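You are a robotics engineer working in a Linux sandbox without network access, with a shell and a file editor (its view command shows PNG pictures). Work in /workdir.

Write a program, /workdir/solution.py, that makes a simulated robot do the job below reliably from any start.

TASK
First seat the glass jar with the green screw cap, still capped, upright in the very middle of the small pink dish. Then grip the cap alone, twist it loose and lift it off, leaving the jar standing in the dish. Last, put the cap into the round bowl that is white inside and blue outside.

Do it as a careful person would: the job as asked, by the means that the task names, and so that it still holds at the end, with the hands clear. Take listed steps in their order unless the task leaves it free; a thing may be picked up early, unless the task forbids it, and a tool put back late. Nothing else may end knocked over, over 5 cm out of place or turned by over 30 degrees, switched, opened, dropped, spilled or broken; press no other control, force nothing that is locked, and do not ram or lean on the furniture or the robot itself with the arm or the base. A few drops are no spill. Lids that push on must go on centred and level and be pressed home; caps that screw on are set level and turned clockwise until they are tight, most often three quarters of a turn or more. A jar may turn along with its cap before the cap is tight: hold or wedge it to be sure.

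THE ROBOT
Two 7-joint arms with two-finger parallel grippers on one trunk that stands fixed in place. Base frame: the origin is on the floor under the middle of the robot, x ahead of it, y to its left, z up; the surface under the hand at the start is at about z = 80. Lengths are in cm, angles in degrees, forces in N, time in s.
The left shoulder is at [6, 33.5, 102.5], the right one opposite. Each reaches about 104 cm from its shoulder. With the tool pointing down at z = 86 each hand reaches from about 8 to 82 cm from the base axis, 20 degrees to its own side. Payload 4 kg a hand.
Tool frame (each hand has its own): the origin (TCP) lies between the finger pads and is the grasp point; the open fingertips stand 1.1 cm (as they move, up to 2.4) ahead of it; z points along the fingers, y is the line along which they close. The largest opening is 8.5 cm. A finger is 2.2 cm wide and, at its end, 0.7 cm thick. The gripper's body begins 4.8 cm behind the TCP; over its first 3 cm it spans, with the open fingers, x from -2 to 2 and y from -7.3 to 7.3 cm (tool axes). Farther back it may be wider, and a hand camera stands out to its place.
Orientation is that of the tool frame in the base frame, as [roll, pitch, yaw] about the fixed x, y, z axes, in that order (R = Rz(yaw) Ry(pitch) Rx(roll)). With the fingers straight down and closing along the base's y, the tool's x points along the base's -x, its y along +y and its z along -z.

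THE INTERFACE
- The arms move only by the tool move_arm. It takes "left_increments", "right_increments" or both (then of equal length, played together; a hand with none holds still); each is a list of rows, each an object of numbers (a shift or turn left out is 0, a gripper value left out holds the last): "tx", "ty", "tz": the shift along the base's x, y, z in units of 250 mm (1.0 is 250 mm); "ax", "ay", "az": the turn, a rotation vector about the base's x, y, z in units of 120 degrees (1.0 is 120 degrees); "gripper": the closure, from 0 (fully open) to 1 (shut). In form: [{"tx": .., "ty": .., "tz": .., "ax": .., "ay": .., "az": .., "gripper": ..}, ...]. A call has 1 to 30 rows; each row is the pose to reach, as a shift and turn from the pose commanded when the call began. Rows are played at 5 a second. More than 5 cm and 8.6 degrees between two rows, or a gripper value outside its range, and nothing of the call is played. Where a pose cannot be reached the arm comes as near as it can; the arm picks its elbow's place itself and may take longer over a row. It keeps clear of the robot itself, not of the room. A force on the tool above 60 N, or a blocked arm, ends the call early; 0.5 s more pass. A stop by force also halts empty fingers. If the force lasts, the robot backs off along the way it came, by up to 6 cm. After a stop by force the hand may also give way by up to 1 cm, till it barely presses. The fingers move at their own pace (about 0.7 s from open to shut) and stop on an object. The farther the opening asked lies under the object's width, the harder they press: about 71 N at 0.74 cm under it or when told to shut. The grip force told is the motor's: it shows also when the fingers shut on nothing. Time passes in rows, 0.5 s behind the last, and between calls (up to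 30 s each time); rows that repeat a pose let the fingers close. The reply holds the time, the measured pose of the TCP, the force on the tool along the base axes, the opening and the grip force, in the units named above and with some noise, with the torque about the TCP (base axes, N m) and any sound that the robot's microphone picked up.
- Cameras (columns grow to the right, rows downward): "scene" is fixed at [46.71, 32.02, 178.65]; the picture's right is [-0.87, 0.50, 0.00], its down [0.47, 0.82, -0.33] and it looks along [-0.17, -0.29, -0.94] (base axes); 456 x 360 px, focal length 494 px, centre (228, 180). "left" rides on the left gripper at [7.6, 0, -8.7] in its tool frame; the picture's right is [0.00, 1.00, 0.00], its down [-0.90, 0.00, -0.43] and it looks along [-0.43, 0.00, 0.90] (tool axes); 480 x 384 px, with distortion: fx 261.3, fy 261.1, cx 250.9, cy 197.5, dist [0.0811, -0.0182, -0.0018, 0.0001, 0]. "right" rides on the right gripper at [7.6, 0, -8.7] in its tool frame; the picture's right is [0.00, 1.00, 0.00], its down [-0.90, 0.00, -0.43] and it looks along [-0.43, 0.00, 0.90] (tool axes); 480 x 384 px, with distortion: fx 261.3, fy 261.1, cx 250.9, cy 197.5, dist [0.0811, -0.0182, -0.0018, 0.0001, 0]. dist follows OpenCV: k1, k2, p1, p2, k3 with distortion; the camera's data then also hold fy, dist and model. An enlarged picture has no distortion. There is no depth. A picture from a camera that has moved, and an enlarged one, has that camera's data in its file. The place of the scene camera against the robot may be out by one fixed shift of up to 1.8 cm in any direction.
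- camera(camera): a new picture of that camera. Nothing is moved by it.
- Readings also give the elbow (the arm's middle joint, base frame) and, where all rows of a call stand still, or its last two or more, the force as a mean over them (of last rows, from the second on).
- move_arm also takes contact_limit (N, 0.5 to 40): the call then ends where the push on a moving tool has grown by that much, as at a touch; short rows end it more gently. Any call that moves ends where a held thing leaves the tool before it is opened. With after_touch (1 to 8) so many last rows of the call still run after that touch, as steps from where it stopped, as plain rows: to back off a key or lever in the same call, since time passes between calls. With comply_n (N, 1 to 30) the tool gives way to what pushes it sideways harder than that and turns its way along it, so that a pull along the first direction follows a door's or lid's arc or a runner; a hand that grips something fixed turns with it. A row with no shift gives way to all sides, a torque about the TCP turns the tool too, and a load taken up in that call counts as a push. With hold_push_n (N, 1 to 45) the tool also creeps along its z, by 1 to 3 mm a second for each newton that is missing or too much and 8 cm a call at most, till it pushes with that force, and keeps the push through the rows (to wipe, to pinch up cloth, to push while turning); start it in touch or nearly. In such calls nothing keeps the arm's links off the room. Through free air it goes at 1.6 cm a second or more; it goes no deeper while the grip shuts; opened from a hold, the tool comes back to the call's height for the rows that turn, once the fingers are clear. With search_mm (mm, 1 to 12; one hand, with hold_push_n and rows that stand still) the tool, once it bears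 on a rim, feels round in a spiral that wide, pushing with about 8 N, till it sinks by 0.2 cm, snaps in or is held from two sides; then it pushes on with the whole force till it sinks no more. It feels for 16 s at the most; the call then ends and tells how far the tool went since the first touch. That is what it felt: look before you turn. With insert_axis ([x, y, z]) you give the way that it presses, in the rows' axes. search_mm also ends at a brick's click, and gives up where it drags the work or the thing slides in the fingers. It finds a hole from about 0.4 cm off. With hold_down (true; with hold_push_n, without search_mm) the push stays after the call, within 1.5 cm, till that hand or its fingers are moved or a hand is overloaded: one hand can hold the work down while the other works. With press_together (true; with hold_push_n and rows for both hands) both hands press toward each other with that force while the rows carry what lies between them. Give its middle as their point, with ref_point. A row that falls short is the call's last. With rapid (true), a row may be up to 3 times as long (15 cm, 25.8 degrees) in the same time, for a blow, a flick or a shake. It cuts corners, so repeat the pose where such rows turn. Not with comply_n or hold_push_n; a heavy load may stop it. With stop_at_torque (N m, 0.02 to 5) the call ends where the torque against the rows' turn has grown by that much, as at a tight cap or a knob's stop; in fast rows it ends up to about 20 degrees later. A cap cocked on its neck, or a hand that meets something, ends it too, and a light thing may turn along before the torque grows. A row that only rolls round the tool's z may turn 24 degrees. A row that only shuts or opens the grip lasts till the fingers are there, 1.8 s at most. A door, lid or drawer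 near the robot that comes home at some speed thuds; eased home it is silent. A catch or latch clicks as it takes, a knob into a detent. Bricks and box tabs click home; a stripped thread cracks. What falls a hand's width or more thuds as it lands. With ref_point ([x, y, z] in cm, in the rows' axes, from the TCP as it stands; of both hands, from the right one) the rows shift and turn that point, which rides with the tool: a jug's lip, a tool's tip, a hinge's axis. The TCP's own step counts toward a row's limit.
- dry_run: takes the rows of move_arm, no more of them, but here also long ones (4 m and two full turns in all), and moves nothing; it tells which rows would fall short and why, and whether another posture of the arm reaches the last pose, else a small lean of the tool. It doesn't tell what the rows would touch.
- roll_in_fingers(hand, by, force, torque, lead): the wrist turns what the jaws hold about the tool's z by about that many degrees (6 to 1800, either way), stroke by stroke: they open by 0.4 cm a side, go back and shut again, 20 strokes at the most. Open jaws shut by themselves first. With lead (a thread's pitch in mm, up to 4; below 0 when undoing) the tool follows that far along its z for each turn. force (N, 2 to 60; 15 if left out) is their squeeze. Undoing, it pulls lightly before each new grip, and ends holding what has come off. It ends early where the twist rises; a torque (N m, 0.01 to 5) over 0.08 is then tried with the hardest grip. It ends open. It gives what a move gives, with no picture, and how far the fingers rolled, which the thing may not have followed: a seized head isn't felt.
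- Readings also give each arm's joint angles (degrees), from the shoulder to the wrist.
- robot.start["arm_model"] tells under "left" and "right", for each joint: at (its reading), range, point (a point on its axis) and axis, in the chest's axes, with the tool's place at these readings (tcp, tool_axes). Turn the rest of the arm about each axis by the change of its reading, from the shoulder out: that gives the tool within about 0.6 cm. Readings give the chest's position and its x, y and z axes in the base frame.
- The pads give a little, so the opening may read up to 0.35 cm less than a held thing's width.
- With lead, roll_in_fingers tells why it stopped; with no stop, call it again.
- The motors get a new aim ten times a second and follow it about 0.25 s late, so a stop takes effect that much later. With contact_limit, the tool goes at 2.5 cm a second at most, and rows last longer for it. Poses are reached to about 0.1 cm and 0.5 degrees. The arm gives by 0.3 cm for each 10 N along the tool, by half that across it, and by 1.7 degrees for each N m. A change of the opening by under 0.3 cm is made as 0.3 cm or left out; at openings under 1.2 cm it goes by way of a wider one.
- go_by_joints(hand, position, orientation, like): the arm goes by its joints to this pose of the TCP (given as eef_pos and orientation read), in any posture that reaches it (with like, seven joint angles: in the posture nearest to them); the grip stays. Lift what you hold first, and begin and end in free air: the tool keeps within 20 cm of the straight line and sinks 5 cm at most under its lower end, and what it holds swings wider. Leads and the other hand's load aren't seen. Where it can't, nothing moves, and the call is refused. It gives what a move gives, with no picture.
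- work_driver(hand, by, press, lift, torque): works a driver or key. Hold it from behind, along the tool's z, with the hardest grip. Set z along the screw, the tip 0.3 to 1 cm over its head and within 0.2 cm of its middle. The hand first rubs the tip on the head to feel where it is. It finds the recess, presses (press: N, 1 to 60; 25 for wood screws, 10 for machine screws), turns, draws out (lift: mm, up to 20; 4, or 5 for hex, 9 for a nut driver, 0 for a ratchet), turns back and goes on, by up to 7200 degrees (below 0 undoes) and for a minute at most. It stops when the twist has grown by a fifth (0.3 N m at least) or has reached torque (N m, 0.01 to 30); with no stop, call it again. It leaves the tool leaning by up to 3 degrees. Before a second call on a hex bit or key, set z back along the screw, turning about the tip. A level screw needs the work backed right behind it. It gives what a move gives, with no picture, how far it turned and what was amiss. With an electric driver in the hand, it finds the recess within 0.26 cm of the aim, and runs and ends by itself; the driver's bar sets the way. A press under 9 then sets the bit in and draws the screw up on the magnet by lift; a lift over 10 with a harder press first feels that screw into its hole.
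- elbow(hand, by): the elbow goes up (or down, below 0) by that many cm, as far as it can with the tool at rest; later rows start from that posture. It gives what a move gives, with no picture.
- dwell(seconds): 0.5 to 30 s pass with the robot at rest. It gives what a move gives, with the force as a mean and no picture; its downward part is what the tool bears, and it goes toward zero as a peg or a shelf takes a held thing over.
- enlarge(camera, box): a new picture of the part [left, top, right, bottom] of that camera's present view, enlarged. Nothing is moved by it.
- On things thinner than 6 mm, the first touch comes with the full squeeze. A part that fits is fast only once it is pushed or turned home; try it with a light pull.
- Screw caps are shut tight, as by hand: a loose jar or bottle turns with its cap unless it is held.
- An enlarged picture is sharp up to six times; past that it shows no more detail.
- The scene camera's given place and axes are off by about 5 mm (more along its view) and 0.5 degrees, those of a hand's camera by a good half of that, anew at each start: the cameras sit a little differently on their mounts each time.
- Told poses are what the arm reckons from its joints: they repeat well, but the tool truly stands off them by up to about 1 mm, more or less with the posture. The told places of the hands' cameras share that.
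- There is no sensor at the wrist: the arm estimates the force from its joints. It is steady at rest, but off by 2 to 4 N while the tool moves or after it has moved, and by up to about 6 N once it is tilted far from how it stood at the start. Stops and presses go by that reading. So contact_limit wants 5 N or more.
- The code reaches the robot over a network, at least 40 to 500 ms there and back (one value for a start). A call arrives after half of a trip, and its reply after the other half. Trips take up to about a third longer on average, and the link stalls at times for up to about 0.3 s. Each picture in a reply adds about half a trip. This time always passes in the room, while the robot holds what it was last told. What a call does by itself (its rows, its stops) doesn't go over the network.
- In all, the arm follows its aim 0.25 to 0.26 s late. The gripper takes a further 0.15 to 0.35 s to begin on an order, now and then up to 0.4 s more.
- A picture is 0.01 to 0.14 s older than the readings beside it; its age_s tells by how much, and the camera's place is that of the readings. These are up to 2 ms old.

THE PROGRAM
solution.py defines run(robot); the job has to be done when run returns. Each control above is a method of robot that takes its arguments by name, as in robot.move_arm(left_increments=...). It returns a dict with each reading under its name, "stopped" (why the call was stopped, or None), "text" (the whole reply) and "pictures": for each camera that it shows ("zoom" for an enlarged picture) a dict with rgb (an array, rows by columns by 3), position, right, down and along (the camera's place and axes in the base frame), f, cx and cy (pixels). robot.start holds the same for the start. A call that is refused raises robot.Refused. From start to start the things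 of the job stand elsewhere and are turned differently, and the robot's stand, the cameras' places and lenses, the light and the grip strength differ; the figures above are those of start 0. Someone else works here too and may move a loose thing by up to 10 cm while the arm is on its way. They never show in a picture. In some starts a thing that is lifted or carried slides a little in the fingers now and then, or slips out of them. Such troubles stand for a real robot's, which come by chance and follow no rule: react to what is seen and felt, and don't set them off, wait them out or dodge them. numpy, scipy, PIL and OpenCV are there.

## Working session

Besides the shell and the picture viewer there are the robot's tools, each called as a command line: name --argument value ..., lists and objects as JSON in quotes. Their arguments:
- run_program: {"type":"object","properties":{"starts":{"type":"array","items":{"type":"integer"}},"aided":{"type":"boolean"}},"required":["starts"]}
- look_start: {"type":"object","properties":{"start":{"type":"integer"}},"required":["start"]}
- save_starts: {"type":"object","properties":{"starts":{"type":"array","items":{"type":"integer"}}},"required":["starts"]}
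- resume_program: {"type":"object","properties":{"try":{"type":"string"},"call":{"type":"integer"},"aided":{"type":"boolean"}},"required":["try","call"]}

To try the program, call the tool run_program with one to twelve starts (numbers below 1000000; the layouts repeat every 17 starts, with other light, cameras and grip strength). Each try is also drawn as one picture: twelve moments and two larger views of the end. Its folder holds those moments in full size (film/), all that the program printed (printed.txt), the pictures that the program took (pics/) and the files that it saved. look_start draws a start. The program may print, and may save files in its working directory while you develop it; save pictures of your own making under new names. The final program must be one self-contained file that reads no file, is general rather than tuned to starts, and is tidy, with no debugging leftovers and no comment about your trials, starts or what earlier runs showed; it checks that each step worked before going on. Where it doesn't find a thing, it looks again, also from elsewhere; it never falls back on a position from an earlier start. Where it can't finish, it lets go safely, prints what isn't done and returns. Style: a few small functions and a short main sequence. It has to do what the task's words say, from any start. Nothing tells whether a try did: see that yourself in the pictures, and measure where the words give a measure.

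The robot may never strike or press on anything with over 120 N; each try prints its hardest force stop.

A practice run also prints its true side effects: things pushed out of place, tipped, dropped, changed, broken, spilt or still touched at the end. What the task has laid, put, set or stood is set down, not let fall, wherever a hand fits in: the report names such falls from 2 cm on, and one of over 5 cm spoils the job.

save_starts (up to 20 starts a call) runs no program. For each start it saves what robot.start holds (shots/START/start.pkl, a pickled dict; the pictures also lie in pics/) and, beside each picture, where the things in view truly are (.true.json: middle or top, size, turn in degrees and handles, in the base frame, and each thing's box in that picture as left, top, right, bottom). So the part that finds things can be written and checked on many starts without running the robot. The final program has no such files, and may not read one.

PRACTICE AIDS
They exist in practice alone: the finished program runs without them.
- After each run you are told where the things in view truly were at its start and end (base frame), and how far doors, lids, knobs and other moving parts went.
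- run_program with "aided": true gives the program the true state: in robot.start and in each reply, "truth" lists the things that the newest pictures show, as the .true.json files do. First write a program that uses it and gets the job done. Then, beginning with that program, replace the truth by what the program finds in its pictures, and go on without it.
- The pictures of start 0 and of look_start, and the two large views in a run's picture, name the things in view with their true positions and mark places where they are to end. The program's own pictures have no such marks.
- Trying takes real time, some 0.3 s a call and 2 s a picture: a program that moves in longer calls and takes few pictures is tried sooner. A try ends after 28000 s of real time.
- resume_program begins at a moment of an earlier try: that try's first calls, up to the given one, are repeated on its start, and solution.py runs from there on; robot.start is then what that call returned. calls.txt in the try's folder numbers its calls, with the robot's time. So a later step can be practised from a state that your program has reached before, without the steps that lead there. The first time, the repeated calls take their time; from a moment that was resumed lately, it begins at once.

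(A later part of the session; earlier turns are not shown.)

```bash
cd /workdir; sed -n 1,360p dev/main.py
```

```text
"""Seat the capped jar in the pink dish, twist its cap off and put the cap into the bowl.

Lengths are in cm and angles in degrees, in the base frame. A thing's place is
[x, y, z of its top, yaw]. A hand's pose is [x, y, z, heading, dip]: the fingers point along
the heading, dip degrees under level; when they point down, the camera is on the heading's side.
"""
from collections import namedtuple

import cv2
import numpy as np
from numpy.linalg import norm
from scipy.ndimage import binary_fill_holes
from scipy.spatial.transform import Rotation

# A thing's top is a rounded rectangle (half sizes, corner radius) over a side wall (depth).
Shape = namedtuple("Shape", "name colour half corner depth")
CAP = Shape("cap", "green", (3.08, 3.08), 3.08, 1.5)
CAP_AND_NECK = CAP._replace(depth=1.85)   # from the side, a green ring shows under the cap
MOUTH = Shape("open jar", "ringed in green", (2.62, 2.62), 2.62, 0.0)
DISH = Shape("dish", "pink", (5.5, 4.0), 0.9, 1.0)
BOWL = Shape("bowl", "white", (7.4, 7.4), 7.4, 0.0)

TABLE = 80.0
JAR_TOP, SEATED_TOP = TABLE + 11.1, TABLE + 11.5   # of the cap, with the jar outside and in the dish
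DISH_RIM, BOWL_RIM, MOUTH_RING = TABLE + 1.8, TABLE + 6.8, TABLE + 9.7
CAP_ON_TABLE, CAP_IN_BOWL = TABLE + 1.5, TABLE + 2.3
LOWEST, CARRY, HOVER, CLEAR, TRAVEL = TABLE + np.array([2.4, 14.7, 17, 23, 32])   # of the TCP
WRIST = 31.0                                       # from the TCP back to the middle of the wrist
LOOKOUTS = np.array([(30, 5), (42, -5), (42, 20), (24, -8), (24, 22)])


class Setback(Exception):
    """A step did not work out."""


# ---------------------------------------------------------------- geometry

def unit(angle):
    """The level unit vector at an angle, or one row for each of several angles."""
    return np.stack([np.cos(np.radians(angle)), np.sin(np.radians(angle))], -1)


def bearing(vector):
    return np.degrees(np.arctan2(vector[..., 1], vector[..., 0]))


def wrapped(angle, period=360):
    return (angle + period / 2) % period - period / 2


def turned(points, angle):
    return points @ np.array([unit(angle), unit(angle + 90)])


def apart(a, b):
    """The level distance between two places."""
    return norm(np.subtract(a[:2], b[:2]))


def cylinder(xy, radius, heights):
    return np.array([(*xy[:2] + radius * u, z) for u in unit(np.arange(0, 360, 15)) for z in heights])


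def tool_rotation(pose):
    return Rotation.from_euler("xyz", [180, pose[4] - 90, pose[3]], degrees=True)


def along_fingers(pose, length):
    return np.add(pose, np.r_[tool_rotation(pose).apply([0, 0, length]), 0, 0])


def path(start, goals, step):
    """Poses at most step apart that lead through the goals, the wrist going straight."""
    wrists = [along_fingers(pose, -WRIST) for pose in (start, *goals)]
    poses = []
    for a, b in zip(wrists, wrists[1:]):
        length = norm((b - a)[:3]) + WRIST * np.radians(norm((b - a)[3:]))
        poses += list(np.linspace(a, b, int(length / step) + 2)[1:])
    return [along_fingers(pose, WRIST) for pose in poses]


# ---------------------------------------------------------------- finding a shape in a picture

def to_pixels(picture, points):
    """Column and row at which the picture shows these points."""
    rays = points - picture["position"]
    depth = np.maximum(rays @ picture["along"], 0.1)
    x, y = rays @ picture["right"] / depth, rays @ picture["down"] / depth
    k1, k2, p1, p2, k3 = picture.get("dist", np.zeros(5))
    r2 = np.minimum(x * x + y * y, 2.0)
    scale = 1 + r2 * (k1 + r2 * (k2 + r2 * k3))
    u = x * scale + 2 * p1 * x * y + p2 * (r2 + 2 * x * x)
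    v = y * scale + 2 * p2 * x * y + p1 * (r2 + 2 * y * y)
    return np.stack([picture["cx"] + picture["f"] * u,
                     picture["cy"] + picture.get("fy", picture["f"]) * v], -1)


def colour_map(picture, colour, blockers):
    """+1 where the picture has the colour, -1 where it has not, NaN behind a convex blocker."""
    rgb = cv2.GaussianBlur(picture["rgb"].astype(np.float32), (0, 0), 0.7) + 4
    red, green, blue = np.log(rgb).transpose(2, 0, 1)
    r, b = red - green, blue - green
    if "green" in colour:
        margins = [-0.22 - r, -0.13 - b, green - np.log(45)]
    elif colour == "pink":
        margins = [b + 0.02, r - 0.05, r + b - 0.14, r - b + 0.1, red - np.log(80)]
    else:
        margins = [0.38 - r + b, r - b + 0.2, 0.2 - abs(r + b), blue - np.median(blue) - 0.2]
    signs = np.clip(np.min(margins, axis=0) / 0.04, -1, 1).astype(np.float32)
    if colour == "pink":   # the dish's rim may shine white
        glare = np.clip((rgb.min(2) - 200) / 20, -1, 1)
        signs = np.maximum(signs, np.minimum(glare, cv2.dilate(signs, np.ones((13, 13)))))
    if colour == "ringed in green":
        signs = np.where(binary_fill_holes(signs > 0), -signs, -1)
    for body in blockers:
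        corners = np.clip(to_pixels(picture, body), -5000, 5000).astype(np.int32)
        cv2.fillConvexPoly(signs, cv2.convexHull(corners), np.nan)
    return signs


def sample(picture, signs, xy, z):
    """The colour map at a grid of points on the level plane of height z."""
    pixels = to_pixels(picture, np.dstack([xy, np.full(xy.shape[:2], z)])).astype(np.float32)
    return cv2.remap(signs, pixels, None, cv2.INTER_LINEAR, borderValue=np.nan)


def grid(centre, half, step=0.25):
    ticks = np.arange(-round(half / step), round(half / step) + 1) * step
    return np.dstack(np.meshgrid(ticks, ticks)) + centre


def core_point(shape, points):
    """Nearest points of the rectangle which, grown by the corner radius, is the shape."""
    limit = np.array(shape.half) - shape.corner
    return np.clip(points, -limit, limit)


def rough_fit(picture, signs, shape, z, near, reach):
    """The place at which the shape best covers its colour with none of it just around, or None."""
    size = shape.half[0] + 3
    places = grid(near, reach + size)
    view = np.nan_to_num(np.fmin(sample(picture, signs, places, z),
                                 sample(picture, signs, places, z - shape.depth)))
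    best_score, best = 1.0, None
    for yaw in range(0, 180, 180 if shape.half[0] == shape.half[1] else 6):
        local = turned(grid(0, size), -yaw)
        gap = norm(local - core_point(shape, local), axis=2) - shape.corner
        score = (cv2.filter2D(view, -1, np.float32(gap < 0))
                 - 3 * cv2.filter2D(np.maximum(view, 0), -1, np.float32(abs(gap - 0.9) < 0.7)))
        score[abs(places - near).max(2) > reach] = 0
        if score.max() > best_score:
            best_score, best = score.max(), np.r_[places.reshape(-1, 2)[score.argmax()], z, yaw]
    return best


def fine_fit(picture, signs, shape, place):
    """Lay the shape's outline on the colour's edge; None if the two do not agree.

    A round shape's height is fitted too, from its apparent size.
    """
    around = unit(np.arange(0, 360, 3.0)) * (np.array(shape.half) + 1.5)
    core = core_point(shape, around)
    outward = (around - core) / norm(around - core, axis=1, keepdims=True)
    camera = picture["position"]
    pixel = norm(camera - place[:3]) / picture["f"]
    for reach in np.array([0.7, 0.5, 0.4, 0.25, 0.25]) + 2 * pixel:
        normal = turned(outward, place[3])
        arm = turned(core, place[3]) + shape.corner * normal
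        overhang = ((place[:2] + arm - camera[:2]) * normal).sum(1) / (camera[2] - place[2])
        z = place[2] - shape.depth * (overhang < 0)   # facing the camera, the side wall's foot is the edge
        steps = np.linspace(-reach, reach, 31)[None, :, None] * normal[:, None]
        across = sample(picture, signs, place[:2] + arm[:, None] + steps, z[:, None])
        visible = np.isfinite(across[:, 11:]).all(1)   # well inside the outline it may be hidden
        edge = visible & (across > 0).any(1) & ~(across[:, 0] < 0) & (across[:, -1] < 0)
        if edge.sum() < 12:
            return None
        miss = shift = np.nan_to_num(across[edge], nan=1).mean(1) * reach
        lever = np.radians(arm[:, 0] * normal[:, 1] - arm[:, 1] * normal[:, 0])
        slopes = np.c_[normal, overhang * (shape is not DISH), lever][edge]
        for _ in range(6):
            weight = 1 / np.hypot(1, miss / (0.05 + pixel))
            change = np.linalg.lstsq(slopes * weight[:, None], shift * weight, rcond=1e-4)[0]
            miss = shift - slopes @ change
        place = place + change
    agreeing = (abs(miss) < 0.03 * shape.half[0] + pixel).sum()
    global LAST; LAST = (int(agreeing), int(visible.sum()), place.round(2))
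    return place if agreeing >= max(24 if shape is DISH else 34, 0.7 * visible.sum()) else None


def find(picture, shape, z, near=(45, 5), reach=32, jar=None, free_z=False):
    """The place of the shape whose top is at height z, or None. The jar may hide a part of it."""
    blockers = [] if shape.colour == "green" else picture.get("blockers", [])
    if jar is not None:
        blockers = blockers + [cylinder(jar, 3.8, (jar[2], jar[2] - 11.2))]
    signs = colour_map(picture, shape.colour, blockers)
    place = rough_fit(picture, signs, shape, z, np.array(near[:2], float), reach)
    if place is None or (place := fine_fit(picture, signs, shape, place)) is None:
        return None
    camera = picture["position"]
    if abs(place[2] - z) > 1 + 0.06 * (camera[2] - z):
        return None
    if not free_z:
        place[:3] = camera + (place[:3] - camera) * (z - camera[2]) / (place[2] - camera[2])
    return place


# ---------------------------------------------------------------- a hand

class Hand:
    """One arm with its gripper and camera. Both hands share one dict of the latest readings."""

    def __init__(self, robot, name, readings):
        self.robot, self.name, self.readings = robot, name, readings
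        self.side = 1 if name == "left" else -1
        self.shoulder = np.array([6, 33.5 * self.side])
        self.free_azimuth = 25 if name == "left" else 55   # a free way from the shoulder to the table
        self.rest_azimuth = 25 if name == "left" else -12  # out of the other arm's way
        self.mount_error = np.zeros(6)                     # camera's shift and turn (radians), tool axes
        self.shut = False

    def read(self, key):
        return np.array(self.readings[f"{self.name}_{key}"])

    def rotation(self):
        return Rotation.from_euler("xyz", self.read("orientation"), degrees=True)

    def pose(self):
        """The measured pose, its heading wound up as far as the wrist is."""
        position, (x, y, z) = self.read("eef_pos"), self.rotation().as_matrix().T
        wound = self.radial(position) - self.side * self.read("joint angles")[6]
        heading = wound + wrapped(bearing(y) + 90 - wound)
        return np.r_[position, heading, np.degrees(np.arctan2(-z[2], x[2]))]

    def radial(self, place):
        return bearing(place[:2] - self.shoulder)

    def above(self, place, z, turn=0):
        """Fingers down and camera toward the robot, then turned, as far as the wrist allows."""
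        heading = np.clip(turn - 180 * self.side, self.radial(place) - 160, self.radial(place) + 160)
        return np.r_[place[:2], z, heading, 90]

    def tucked(self, azimuth):
        return np.r_[self.shoulder + 20 * unit(azimuth), TRAVEL + 4, azimuth, 90]

    def levelled(self):
        return np.r_[self.shoulder + 48 * unit(self.free_azimuth), TRAVEL + 20, self.free_azimuth, 0]

    def holds(self, low=5.8, high=6.5):
        """Whether the fingers are shut on something of this width: by default, the cap."""
        return self.shut and low < self.read("width") < high

    def call(self, control, **arguments):
        """Use one of the robot's controls; True if it ran to its end."""
        self.readings.update(control(**arguments))
        return not self.readings["stopped"]

    def play(self, rows, **stops):
        """Play rows of shift and rotation vector; True if they ran to their end."""
        rows = [dict(zip(("tx", "ty", "tz", "ax", "ay", "az"), row))
                for row in (np.array(rows) / [25, 25, 25, 120, 120, 120]).tolist()]
        return self.call(self.robot.move_arm, **{f"{self.name}_increments": rows}, **stops)

    def follow(self, poses, **stops):
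        for first in range(0, len(poses), 20):
            position, undo = self.read("eef_pos"), self.rotation().inv()
            rows = [np.r_[pose[:3] - position, (tool_rotation(pose) * undo).as_rotvec(degrees=True)]
                    for pose in poses[first:first + 20]]
            if not self.play(rows, **stops):
                return False
        return True

    def move(self, *goals, step=4.0, **stops):
        """Go through the goals in free air."""
        if not self.follow(path(self.pose(), goals, step), **stops):
            raise Setback(self.readings["stopped"])
        if norm(self.read("eef_pos") - goals[-1][:3]) > 1.5:
            raise Setback(f"the {self.name} hand fell short of its goal")

    def rise_to(self, z, step=2.0):
        pose = self.pose()
        if pose[2] < z - 0.5:
            self.move(np.r_[pose[:2], z, pose[3:]], step=step)

    def lower_to(self, z):
        """Go down gently, to this height or to a touch."""
        pose = self.pose()
        self.follow(path(pose, [np.r_[pose[:2], z, pose[3:]]], 0.35), contact_limit=7)

    def nudge(self, up, turn, rows, **stops):
        """Shift up and turn about the vertical from the commanded pose, whatever the load."""
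        return self.play(np.linspace(0, [0, 0, up, 0, 0, turn], rows + 1)[1:], **stops)

    def grip(self, closure):
        self.shut = closure == 1
        self.call(self.robot.move_arm, **{f"{self.name}_increments": [{"gripper": closure}]})

    def let_go(self):
        """Set down what the hand holds from above, open the fingers and raise them."""
        if self.holds():
            self.lower_to(LOWEST)
        if self.shut:
            self.grip(0.15)
        self.rise_to(CLEAR)
        self.grip(0)

    def stow(self):
        """Draw back from the table and tuck the arm in on its own side, elbow up."""
        x, y, z, heading, dip = self.pose()
        if dip < 45:
            self.move(self.levelled())
        else:
            self.move(np.r_[min(x, 25), y, max(z, TRAVEL), heading, dip], self.tucked(self.free_azimuth))
        self.swing(self.tucked(self.free_azimuth), -16, 99, 97)
        self.move(self.tucked(self.rest_azimuth))

    def swing(self, pose, lift, elbow, wrist):
        """Go by the joints to a pose at the free azimuth, with these bends of the arm."""
        if not self.call(self.robot.go_by_joints, hand=self.name, position=pose[:3].tolist(),
                         orientation=[180, pose[4] - 90, pose[3]],
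                         like=[-self.side * self.free_azimuth, lift, 0, elbow, 0, wrist, 0]):
            raise Setback(self.readings["stopped"])

    def raise_elbow(self):
        self.call(self.robot.elbow, hand=self.name, by=15)

    def blockers(self):
        """Convex bodies, as points in the tool frame, that stand in the view of the hand's camera."""
        w = self.read("width") / 2
        parts = [(1.4, [(w - 0.15, 2.3), (w + 1.3, 2.3), (w - 0.15, -2.5), (w + 1.8, -2.5)]),
                 (2.1, [(w - 0.4, -1.6), (w + 3.8, -1.6), (1.0, -6.0), (7.5, -7.0)]),
                 (2.1, [(0, -4.4), (3, -4.4), (0, -8), (3, -8)])]
        fingers = [[(x, side * y, z) for y, z in outline for x in (-half, half)]
                   for half, outline in parts for side in (-1, 1)]
        return fingers + [cylinder(np.zeros(2), 3.5, (0, 2.5))] * bool(self.holds())

    def look(self):
        """A picture of the hand's camera, with its mount corrected and its blockers given."""
        picture, rotation = dict(self.robot.camera(camera=self.name)["pictures"][self.name]), self.rotation()
        shift, turn = rotation.apply(self.mount_error.reshape(2, 3))
        picture["position"] = picture["position"] + shift
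        for axis in ("right", "down", "along"):
            picture[axis] = Rotation.from_rotvec(turn).apply(np.array(picture[axis]))
        picture["blockers"] = [self.read("eef_pos") + rotation.apply(body) for body in self.blockers()]
        return picture


# ---------------------------------------------------------------- looking for things

def views(hand):
    """Pictures from where the hand is, from the scene camera and then from the lookouts."""
    yield hand.look()
    yield hand.robot.camera(camera="scene")["pictures"]["scene"]
    hand.rise_to(CLEAR)
    for lookout in LOOKOUTS:
        hand.move(hand.above(lookout, TRAVEL))
        yield hand.look()


def search(hand, shape, *heights, jar=None):
    """The place of a thing anywhere on the table."""
```

```bash
cd /workdir; sed -n 360,720p dev/main.py
```

```text
    """The place of a thing anywhere on the table."""
    for picture in views(hand):
        for z in heights:
            place = find(picture, shape, z, jar=jar)
            if place is not None:
                return place
    raise Setback(f"the {shape.name} is not to be seen")


def spot(picture, shape, last, **options):
    """The present place of a thing, at or near its last one."""
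    place = find(picture, shape, last[2], last, 12, **options)
    if place is None:
        raise Setback(f"the {shape.name} is not where it was expected")
    return place


def calibrate(hand, cap):
    """Find how the hand's camera sits on its mount, from several views of the cap."""
    slopes, seen = [], []
    for z, aside, turn in ((HOVER, 0, 0), (HOVER, 6, 90), (CLEAR, 6, 90), (CLEAR, 9, 0), (CLEAR, 0, 0)):
        hand.move(hand.above(cap[:2] + (0, aside), z, turn))
        picture, axes = hand.look(), hand.rotation().as_matrix()
        place = spot(picture, CAP, cap)
        if apart(place, cap) > 2:
            raise Setback("the jar has moved")
        ray = place[:3] - picture["position"]
        onto_plane = np.c_[np.eye(2), -ray[:2] / ray[2]]
        slopes.append(np.c_[np.eye(2), -onto_plane @ axes, -onto_plane @ np.cross(axes.T, ray).T])
        seen.append(place[:2])
    slopes, seen = np.vstack(slopes), np.concatenate(seen)
    restraint = np.diag([0, 0, 0.1, 0.1, 0.1, 6, 6, 6])   # on the cap's place, the shift and the turn
    fit = np.linalg.lstsq(np.r_[slopes, restraint], np.r_[seen, np.zeros(8)], rcond=None)[0]
    if abs(slopes @ fit - seen).max() > 0.25:
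        raise Setback("the views of the cap do not agree")
    hand.mount_error = fit[2:]


# ---------------------------------------------------------------- step 1: the jar into the dish

def grip_cap(hand, cap):
    """Come down on the cap, turned as the hand now is, and shut the fingers on it."""
    attitude = hand.pose()[3:]
    for z in (cap[2] + 6, max(cap[2] + 0.3, LOWEST)):
        cap = spot(hand.look(), CAP, cap)
        hand.move(np.r_[cap[:2], hand.pose()[2], attitude])
        hand.move(np.r_[cap[:2], z, attitude], contact_limit=10)
    if apart(spot(hand.look(), CAP, cap), cap) > 0.7:
        raise Setback("the cap is not between the fingers")
    hand.grip(1)
    if not hand.holds():
        raise Setback("the fingers missed the cap")


def carry(hand, goal, bowl):
    """Carry the jar to this pose, low over the table and round the bowl."""
    hand.rise_to(CARRY, step=1)
    way = np.array(path(hand.pose(), [goal], 2.0))
    offsets = way[:-1, :2] - bowl[:2]
    way[:-1, :2] = bowl[:2] + offsets * np.maximum(1, 13 / norm(offsets, axis=1, keepdims=True))
    hand.move(*way)


def over_dish(hand, dish, z):
    """A pose over the dish with the camera over one of its short sides."""
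    return hand.above(dish, z, min(wrapped(dish[3] - 50, 180) + 50, 100))


def jar_and_dish(hand, top, dish):
    """The places of the jar under the hand and of the dish, from one picture."""
    picture = hand.look()
    jar = spot(picture, CAP, np.r_[hand.pose()[:2], top], free_z=True)
    return jar, spot(picture, DISH, dish, jar=jar)


def centre_over_dish(hand, dish, bowl):
    """Bring the held jar over the dish; tell the pose that would seat it, and the dish's place."""
    way = np.full(2, np.inf)
    for _ in range(6):
        if norm(way) > 2:
            carry(hand, over_dish(hand, dish, CARRY), bowl)
        else:
            hand.move(np.r_[hand.pose()[:2] + way, CARRY, hand.pose()[3], 90], step=1)
        pose = hand.pose()
        jar, dish = jar_and_dish(hand, pose[2] - 0.3, dish)
        way = dish[:2] - jar[:2]
        if norm(way) < 0.4:
            return np.r_[pose[:3] + np.r_[way, SEATED_TOP - jar[2]], pose[3], 90], dish
    raise Setback("the jar does not come over the middle of the dish")


def lower_into_dish(hand, seat, dish):
    """Lower the jar to the dish's floor; the dish is barely wider, so feel across for the way in."""
    for aside in (0, 0.12, -0.12, 0, 0.24, -0.24, 0.36, -0.36):
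        hand.move(seat + np.r_[aside * unit(dish[3] + 90), 2, 0, 0], step=1)
        hand.lower_to(seat[2] - 1)
        if not hand.holds():
            raise Setback("the jar slipped out of the fingers")
        if hand.pose()[2] < seat[2] + 0.55:
            return
    raise Setback("the jar does not go down into the dish")


def seat_jar(hand, free_places):
    """Stand the capped jar in the middle of the dish and tell its place."""
    hand.let_go()
    if not hand.mount_error.any():
        hand.move(hand.above(LOOKOUTS[0], TRAVEL))
        calibrate(hand, search(hand, CAP, JAR_TOP))
    hand.move(hand.above(LOOKOUTS[0], TRAVEL))
    cap = search(hand, CAP, JAR_TOP)
    dish, bowl = search(hand, DISH, DISH_RIM, jar=cap), search(hand, BOWL, BOWL_RIM, jar=cap)
    hand.move(over_dish(hand, dish, CLEAR))
    dish = spot(hand.look(), DISH, dish, jar=cap)
    if apart(cap, dish) < 6:
        cap[2] = SEATED_TOP
    if apart(cap, dish) > 12 or not free_places:
        free_places.append(cap)
    hand.move(hand.above(cap, CLEAR))
    grip_cap(hand, cap)
    try:
        seat, dish = centre_over_dish(hand, dish, bowl)
        lower_into_dish(hand, seat, dish)
    except Setback:
        if hand.holds():
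            carry(hand, hand.above(free_places[-1], CARRY), bowl)
        raise
    hand.grip(0)
    hand.rise_to(HOVER)
    jar, dish = jar_and_dish(hand, SEATED_TOP, dish)
    if apart(jar, dish) > 0.3 or abs(jar[2] - SEATED_TOP) > 0.6:
        raise Setback("the jar is not seated in the middle of the dish")
    return np.r_[jar[:2], SEATED_TOP, 0]


# ---------------------------------------------------------------- step 2: the cap off the jar

def share_work(left, right, jar, bowl):
    """The hand that twists, the hand that holds and its heading, with room enough for both."""
    def merit(choice):
        twister, holder, heading = choice
        usual, middle, span = (-65, 10, 40) if holder is left else (45, 50, 25)
        wrists = jar[:2] - np.outer([29.6, 37.1], unit(heading)) - holder.shoulder
        palm = jar[:2] - np.outer(np.arange(0, 13, 2), unit(heading))
        room = min(66 - apart(jar, twister.shoulder),                             # reach
                   (135 - abs(wrapped(heading + 180 - twister.radial(jar)))) / 3,  # range of the wrist
                   (span - abs(bearing(wrists) - middle).max()) / 3,              # free way for the arm
                   norm(wrists, axis=1).min() - 27,                               # bend of the elbow
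                   norm(palm - bowl[:2], axis=1).min() - 13.5)                    # gap to the bowl
        return min(room, 2) - abs(heading - usual) / 50
    return max([(left, right, heading) for heading in range(0, 90, 2)]
               + [(right, left, heading) for heading in range(-104, -20, 2)], key=merit)


def side_poses(jar, heading):
    """Poses of the holding hand: high up, just before the jar, and round its body."""
    around = along_fingers(np.r_[jar[:2], TABLE + 5.8, heading, 20], -0.5)
    before = along_fingers(around, -8)
    return along_fingers(before, -6) + [0, 0, 16, 0, 0], before, around


def hold_jar(hand, jar, heading):
    """Take the seated jar by its body, from the side."""
    high, before, around = side_poses(jar, heading)
    for pose, stops in ((high, {}), (before, {"contact_limit": 15})):
        hand.move(pose, **stops)
        if apart(spot(hand.look(), CAP_AND_NECK, jar), jar) > 2:
            raise Setback("the jar has moved")
    hand.move(around, step=1, contact_limit=10)
    hand.grip(1)
    if not hand.holds(6.5, 7.6):
        raise Setback("the fingers missed the jar")


def release_jar(hand, jar):
    """Let go of the jar's body and go back the way the hand came."""
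    hand.grip(0)
    high, before, _ = side_poses(jar, hand.pose()[3])
    for pose, step in ((before, 1), (high, 4)):
        if hand.pose()[2] < pose[2] - 0.5:
            hand.move(pose, step=step)
    hand.stow()


def straddle_cap(hand, jar, holder_heading):
    """Bring the open fingers down round the cap, with the camera over the holding hand."""
    radial = hand.radial(jar)
    heading = radial + wrapped(holder_heading + 180 - radial)
    short_of_jar = hand.shoulder + max(apart(jar, hand.shoulder) - 20, 20) * unit(radial)
    hand.move(hand.tucked(hand.free_azimuth), np.r_[short_of_jar, TRAVEL, heading, 90],
              np.r_[jar[:2], CLEAR, heading, 90])
    hand.raise_elbow()
    seen = spot(hand.look(), CAP, jar, free_z=True)
    if apart(seen, jar) > 2:
        raise Setback("the jar has moved")
    if not hand.mount_error.any():
        hand.mount_error[:3] = hand.rotation().inv().apply(jar[:3] - seen[:3])
    hand.grip(0.1)
    pose = np.r_[jar[:2], SEATED_TOP + 0.5, heading, 90]
    hand.move(pose, step=1, contact_limit=10)
    return pose


def unscrew(hand, pose):
    """Turn the cap anticlockwise stroke by stroke, till a light pull lifts it off."""
    for stroke in range(10):
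        hand.move(pose + [0, 0, 0.04 * stroke, -36, 0], step=4.4)
        hand.grip(1)
        if not hand.holds():
            raise Setback("the fingers missed the cap")
        hand.nudge(0.05, 72, 9 if stroke else 16)
        height = hand.pose()[2]
        hand.nudge(0.6, 0, 3)
        off = hand.pose()[2] > height + 0.4 and hand.nudge(3, 0, 8, contact_limit=10)
        if off or not hand.holds():
            hand.nudge(0, -36, 6)
            return
        hand.nudge(-0.5, 0, 2)
        hand.grip(0.1)
    raise Setback("the cap does not come off")


def open_jar(left, right, free_places):
    """Seat the jar, hold it and take its cap off; tell the two hands' parts and the jar's place."""
    right.stow()
    left.stow()
    jar = persist(seat_jar, left, free_places)
    left.move(left.above(LOOKOUTS[0], TRAVEL))
    twister, holder, heading = share_work(left, right, jar, search(left, BOWL, BOWL_RIM, jar=jar))
    left.stow()
    holder.move(holder.tucked(holder.free_azimuth))
    holder.swing(holder.levelled(), -18, 128, -20)
    try:
        hold_jar(holder, jar, heading)
        unscrew(twister, straddle_cap(twister, jar, heading))
    except Setback:
        twister.let_go()
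        release_jar(holder, jar)
        raise
    return twister, holder, jar


# ---------------------------------------------------------------- step 3: the cap into the bowl

def reach_over(hand, place, z, obstacles):
    """A pose over the place from which the hand can go down past these (place, radius) obstacles."""
    outline = np.array([(0, -7), (0, -4), (0, 4), (0, 7), (6, 0), (10, 0)])   # fingers and camera
    heights = LOWEST + np.array([2, 0, 0, 2, 7, 7])

    def merit(turn):
        points = place[:2] + turned(outline, hand.above(place, z, turn)[3])
        gaps = [norm(points - other[:2], axis=1)[heights < other[2] + 1].min() - radius
                for other, radius in obstacles]
        return min(4, *gaps) - abs(turn + 20) / 40
    lean = np.clip(1.3 * (apart(place, hand.shoulder) - 52), 0, 25)
    return hand.above(place, z, max(range(-90, 91, 10), key=merit)) + [0, 0, 0, 0, lean]


def fetch_cap(hand, jar):
    """Pick the cap up again from where it fell; False if it lies in the bowl."""
    hand.let_go()
    cap = search(hand, CAP, CAP_ON_TABLE, SEATED_TOP)
    bowl = search(hand, BOWL, BOWL_RIM, jar=jar)
    if apart(cap, bowl) < 5:
        return False
    hand.move(reach_over(hand, cap, CLEAR, [(jar, 3.6), (bowl, 7.5)]))
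    grip_cap(hand, cap)
    hand.rise_to(CARRY + 1)
    return True


def put_cap_in_bowl(hand, jar):
    """Lay the cap on the floor of the bowl."""
    if not hand.holds() and not fetch_cap(hand, jar):
        return
    hand.raise_elbow()
    bowl = search(hand, BOWL, BOWL_RIM, jar=jar)
    for _ in range(4):
        hand.move(reach_over(hand, bowl, CARRY, [(jar, 3.6)]), step=3)
        aim, bowl = bowl, spot(hand.look(), BOWL, bowl, jar=jar)
        if apart(aim, bowl) < 0.3:
            break
    hand.lower_to(CAP_IN_BOWL + 0.9)
    if hand.pose()[2] > CAP_IN_BOWL + 2.5:
        hand.rise_to(CARRY)
        raise Setback("the cap did not come down to the floor of the bowl")
    hand.grip(0.2)
    hand.let_go()
    picture = hand.look()
    if apart(spot(picture, CAP, np.r_[bowl[:2], CAP_IN_BOWL]), bowl) > 4:
        raise Setback("the cap is not in the bowl")


# ---------------------------------------------------------------- the job

def persist(step, *args, tries=4):
    """Do a step, beginning it anew after a setback."""
    for tries_left in reversed(range(tries)):
        try:
            return step(*args)
        except Setback as setback:
            if not tries_left:
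                raise
            print("Trying again:", setback)


def check_jar(hand, jar):
    """See that the jar stands open in the middle of the dish."""
    hand.move(hand.above(jar, CLEAR))
    picture = hand.look()
    mouth = spot(picture, MOUTH, np.r_[jar[:2], MOUTH_RING])
    if apart(mouth, spot(picture, DISH, np.r_[jar[:2], DISH_RIM], jar=jar)) > 0.7:
        raise Setback("the open jar is no longer in the middle of the dish")


def run(robot):
    readings = dict(robot.start)
    left, right = Hand(robot, "left", readings), Hand(robot, "right", readings)
    try:
        twister, holder, jar = persist(open_jar, left, right, [], tries=2)
        persist(release_jar, holder, jar, tries=2)
        persist(put_cap_in_bowl, twister, jar)
        check_jar(twister, jar)
        twister.stow()
        print("Done: the open jar stands in the dish and its cap lies in the bowl.")
    except (Setback, robot.Refused) as setback:
        print("Not done:", setback)
        left.let_go()
        right.let_go()
```

```bash
cd /workdir; ls runs | tail -30; cat dev/sum.py; python3 dev/sum.py 019 | head -150
```

```text
005_start4
006_start4
007_start4
008_start4
010_start0
010_start4
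011_start0
011_start1
012_start0
012_start1
013_start0
013_start1
014_start0
015_start0
015_start1
016_start10
016_start13
016_start2
016_start3
017_start2
018_start3
018_start5
018_start6
018_start7
019_start11
019_start12
019_start5
019_start6
019_start8
019_start9
import sys,re,glob,numpy as np
for run in sorted(sum([glob.glob('/workdir/runs/'+a+'*') for a in sys.argv[1:]],[])):
    try: L=open(run+'/log.txt').read().split('\n')
    except FileNotFoundError: print(run,'no log'); continue
    ph='';ev=[];low=[];none=[];n=0;t=0;F=0;strokes=0
    for l in L:
        if re.match('[A-Z_]+ ',l):
            ph=l.split()[0]
            if ph=='HOLD_JAR': ev.append('hold %s %s'%(l.split()[1],l.split()[-1]))
        m=re.match(r'  #(\d+) (\w+) ([lr]) (\d+) t ([\d.]+) (\[.*?\]) (\[.*?\]) F (\[.*?\]).* w ([\d.]+) q (\[.*?\]) e (\[.*?\]) (.*)',l)
        if m:
            n=m[1];t=m[5];f=np.abs(eval(m[8])).max()
            if f>12: ev.append('#%s F%s %s'%(n,m[8],ph))
            if m[12].strip():
                if 'changed by' in m[12]:
                    if ph=='LOWER_INTO_DISH': low.append(eval(m[6])[2])
                    else: ev.append('#%s touch %s z%.1f'%(n,ph,eval(m[6])[2]))
                else: ev.append('#%s %s %s'%(n,ph,m[12][:110]))
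        if l.startswith('!!') and (not ev or l.split(None,4)[4][:60] not in ev[-1]): ev.append('#%s !! '%n+l.split(None,3)[3][:90])
        if 'REFUSED' in l or 'Error' in l: ev.append(l[:150])
        if l.endswith('None'): none.append(l.split()[1]+'@'+ph[:6])
        if 'mount' in l: mount=l.strip()
    print(run.split('/')[-1],'calls',n,'t',t,'low',low,'| none:',' '.join(none))
    for e in ev: print('     ',e)
019_start11 calls 115 t 228.9 low [91.76] | none: bowl@SEARCH bowl@SEARCH
      hold left -66
019_start12 calls 123 t 256.1 low [91.84] | none: bowl@SEARCH
      hold right 46
019_start5 calls 117 t 235.9 low [91.82] | none: bowl@SEARCH
      hold right 44
019_start6 calls 118 t 255.1 low [91.8] | none: dish@SEARCH bowl@SEARCH
      hold right 46
019_start8 calls 121 t 271.6 low [91.81] | none: bowl@SEARCH bowl@SEARCH bowl@SEARCH bowl@SEARCH bowl@SEARCH
      hold left -80
019_start9 calls 120 t 281.2 low [91.81] | none: bowl@SEARCH bowl@SEARCH bowl@SEARCH
      hold right 44
```

```bash
cd /workdir; grep -n "TRUE" runs/019_start9/log.txt | cut -c1-230 | awk 'NR%3==1' | head -20; echo; sed -n '/PUT_CAP/,$p' runs/019_start8/log.txt | cut -c1-260
```

```text
15:  #12 cam left TRUE jar [49.5, 2.2, 85.4] y-27.0 t0 | lid [49.5, 2.2, 90.4] y-27.0 t0 | bowl [45.4, -15.4, 83.4] y-173.0 t0 | dish [54.1, 21.3, 80.9] y-90.0 t0
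25:  #18 cam left TRUE jar [49.5, 2.2, 85.4] y-27.0 t0 | lid [49.5, 2.2, 90.4] y-27.0 t0 | dish [54.1, 21.3, 80.9] y-90.0 t0 | bowl [45.4, -15.4, 83.4] y-173.0 t0
36:  #24 cam left TRUE jar [49.5, 2.2, 85.4] y-27.0 t0 | lid [49.5, 2.2, 90.4] y-27.0 t0 | bowl [45.4, -15.4, 83.4] y-173.0 t0 | dish [54.1, 21.3, 80.9] y-90.0 t0
44:  #27 cam scene TRUE jar [49.5, 2.2, 85.4] y-27.0 t0 | lid [49.5, 2.2, 90.4] y-27.0 t0 | bowl [45.4, -15.4, 83.4] y-173.0 t0 | dish [54.1, 21.3, 80.9] y-90.0 t0
55:  #34 cam left TRUE jar [49.5, 2.2, 85.4] y-27.0 t0 | lid [49.5, 2.2, 90.4] y-27.0 t0 | bowl [45.4, -15.4, 83.4] y-173.0 t0 | dish [54.1, 21.3, 80.9] y-90.0 t0
75:  #47 cam left TRUE jar [57.3, 21.8, 85.8] y63.0 t0 | lid [57.3, 21.8, 90.8] y63.0 t0 | dish [57.2, 21.5, 80.9] y-91.0 t0
93:  #59 cam right TRUE jar [57.3, 21.8, 85.8] y63.0 t0 | lid [57.3, 21.8, 90.8] y63.0 t0 | dish [57.2, 21.5, 80.9] y-91.0 t0 | bowl [45.4, -15.4, 83.4] y-173.0 t0
143:  #101 cam left TRUE jar [57.2, 21.9, 85.8] y63.0 t0 | lid [57.2, 21.9, 94.7] y-45.0 t0 | dish [57.2, 21.5, 80.9] y-91.0 t0
152:  #107 cam left TRUE jar [57.2, 21.9, 85.8] y63.0 t0 | lid [46.1, -15.6, 93.7] y-109.0 t14 | bowl [45.4, -15.4, 83.4] y-173.0 t0 | dish [57.2, 21.5, 80.9] y-91.0 t0

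PUT_CAP_IN_BOWL right [39.2  14.77 91.5   0.  ]
  #100 elbo r 0 t 226.6 [39.24, 14.76, 95.75] [-179.7, 0.0, 100.1] F [-0.5, 1.2, -1.1] Tz -0.01 w 6.08 q [55, 41, 0, 62, 0, 77, 45] e [22, -11, 134]  
SEARCH right bowl 86.8
  #101 cam right TRUE jar [39.3, 14.7, 85.8] y-66.0 t0 | lid [39.2, 14.7, 94.6] y-176.0 t0 | dish [39.2, 14.7, 80.9] y30.0 t0
     find bowl 86.8 -> None
  #102 cam scene TRUE jar [39.3, 14.7, 85.8] y-66.0 t0 | lid [39.2, 14.7, 94.6] y-176.0 t0 | dish [39.2, 14.7, 80.9] y30.0 t0
     find bowl 86.8 -> None
  #103 move r 4 t 229.5 [39.21, 14.79, 103.0] [179.8, -0.1, 100.1] F [0.8, 0.3, -2.7] Tz -0.03 w 6.08 q [56, 39, 1, 53, -1, 88, 45] e [22, -11, 135]  
  #104 move r 15 t 233.4 [30.03, 4.96, 111.94] [-179.9, 0.2, -180.0] F [1.7, 1.9, -2.8] Tz 0.01 w 6.04 q [46, 20, -19, 70, 6, 91, 117] e [16, -23, 142]  
  #105 cam right TRUE jar [39.3, 14.7, 85.8] y-66.0 t0 | lid [30.1, 5.0, 110.8] y-99.0 t0 | dish [39.2, 14.7, 80.9] y30.0 t0
     find bowl 86.8 -> None
  #106 move r 4 t 235.7 [42.05, -4.99, 112.08] [-180.0, 0.1, 179.9] F [0.0, 0.3, -1.4] Tz -0.03 w 6.04 q [30, 20, -13, 68, 5, 92, 138] e [19, -26, 142]  
  #107 cam right TRUE jar [39.3, 14.7, 85.8] y-66.0 t0 | lid [42.1, -4.9, 110.9] y-99.0 t0 | bowl [48.9, -14.2, 83.4] y-20.0 t0
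     find bowl 86.8 -> [ 49.04 -14.5   86.8   -0.  ]
  #108 move r 11 t 239.3 [49.05, -14.54, 94.67] [179.8, -0.4, 159.8] F [0.8, 0.9, -1.3] Tz 0.09 w 6.04 q [19, 27, -5, 90, 2, 63, 135] e [24, -27, 140]  
  #109 cam right TRUE jar [39.3, 14.7, 85.8] y-66.0 t0 | lid [49.1, -14.5, 93.5] y-119.0 t0 | bowl [48.9, -14.2, 83.4] y-20.0 t0 | dish [39.2, 14.7, 80.9] y30.0 t0
     find bowl 86.8 -> [ 49.11 -14.34  86.8    0.  ]
  #110 move r 20 t 244.8 [48.99, -14.43, 87.73] [179.9, -0.4, 159.9] F [1.1, 1.0, -0.3] Tz 0.01 w 6.04 q [19, 32, -6, 96, 3, 52, 134] e [27, -26, 138]  
  #111 move r 13 t 248.2 [49.07, -14.54, 83.37] [-179.7, 0.1, 159.9] F [-0.2, 1.0, 3.0] Tz 0.09 w 6.04 q [20, 36, -5, 99, 5, 45, 132] e [30, -25, 137]  
  #112 move r 1 t 249.8 [49.01, -14.6, 83.27] [-179.8, 0.0, 160.0] F [1.2, 1.9, 1.2] Tz 0.04 w 6.84 q [19, 36, -6, 99, 5, 45, 133] e [30, -25, 136]  
  #113 move r 10 t 252.7 [49.02, -14.61, 102.97] [-179.8, 0.0, 160.0] F [0.1, 0.9, -0.9] Tz -0.1 w 6.84 q [19, 23, -6, 81, 3, 77, 135] e [22, -28, 141]  
  #114 move r 1 t 254.3 [49.03, -14.62, 102.93] [-179.8, -0.1, 159.9] F [0.3, 1.0, -0.5] Tz -0.11 w 8.52 q [19, 23, -6, 81, 3, 77, 135] e [22, -28, 141]  
  #115 cam right TRUE jar [39.3, 14.7, 85.8] y-66.0 t0 | lid [49.2, -14.6, 81.5] y-120.0 t0 | bowl [48.9, -14.5, 83.4] y-21.0 t0
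     find cap 82.3 -> [ 49.28 -14.83  82.3    0.  ]
CHECK_JAR right [39.2  14.77 91.5   0.  ]
  #116 move r 11 t 257.9 [39.18, 14.85, 103.06] [179.9, 0.1, -179.9] F [-0.4, -0.6, -1.2] Tz -0.12 w 8.52 q [49, 40, -14, 52, 9, 88, 120] e [24, -13, 135]  
  #117 cam right TRUE jar [39.3, 14.7, 85.8] y-66.0 t0 | lid [49.2, -14.6, 81.5] y-120.0 t0 | dish [39.2, 14.7, 80.9] y30.0 t0
     find open jar 89.7 -> [39.45 14.56 89.7   0.  ]
     find dish 81.8 -> [39.15 14.53 81.8  30.54]
  #118 move r 20 t 263.4 [20.68, -3.67, 114.24] [179.8, -0.5, 107.9] F [1.5, 2.1, -2.2] Tz 0.04 w 8.52 q [58, 2, -5, 87, 0, 91, 45] e [7, -32, 144]  
  #119 move r 11 t 266.5 [17.41, -17.12, 116.04] [179.9, 0.3, 55.0] F [0.7, 2.8, -2.7] Tz 0.01 w 8.52 q [51, -16, -2, 98, 0, 98, 2] e [-1, -42, 143]  
  #120 go_b r 0 t 267.7 [17.45, -17.15, 116.02] [179.9, 0.3, 55.1] F [0.4, 2.9, -2.9] Tz 0.0 w 8.52 q [51, -16, -2, 98, 0, 98, 2] e [-1, -42, 143]  
  #121 move r 15 t 271.6 [25.56, -37.68, 115.98] [-179.9, -0.4, -12.3] F [-0.4, 2.8, -1.6] Tz 0.05 w 8.52 q [29, -19, 26, 99, 8, 98, -16] e [-6, -40, 142]  
```

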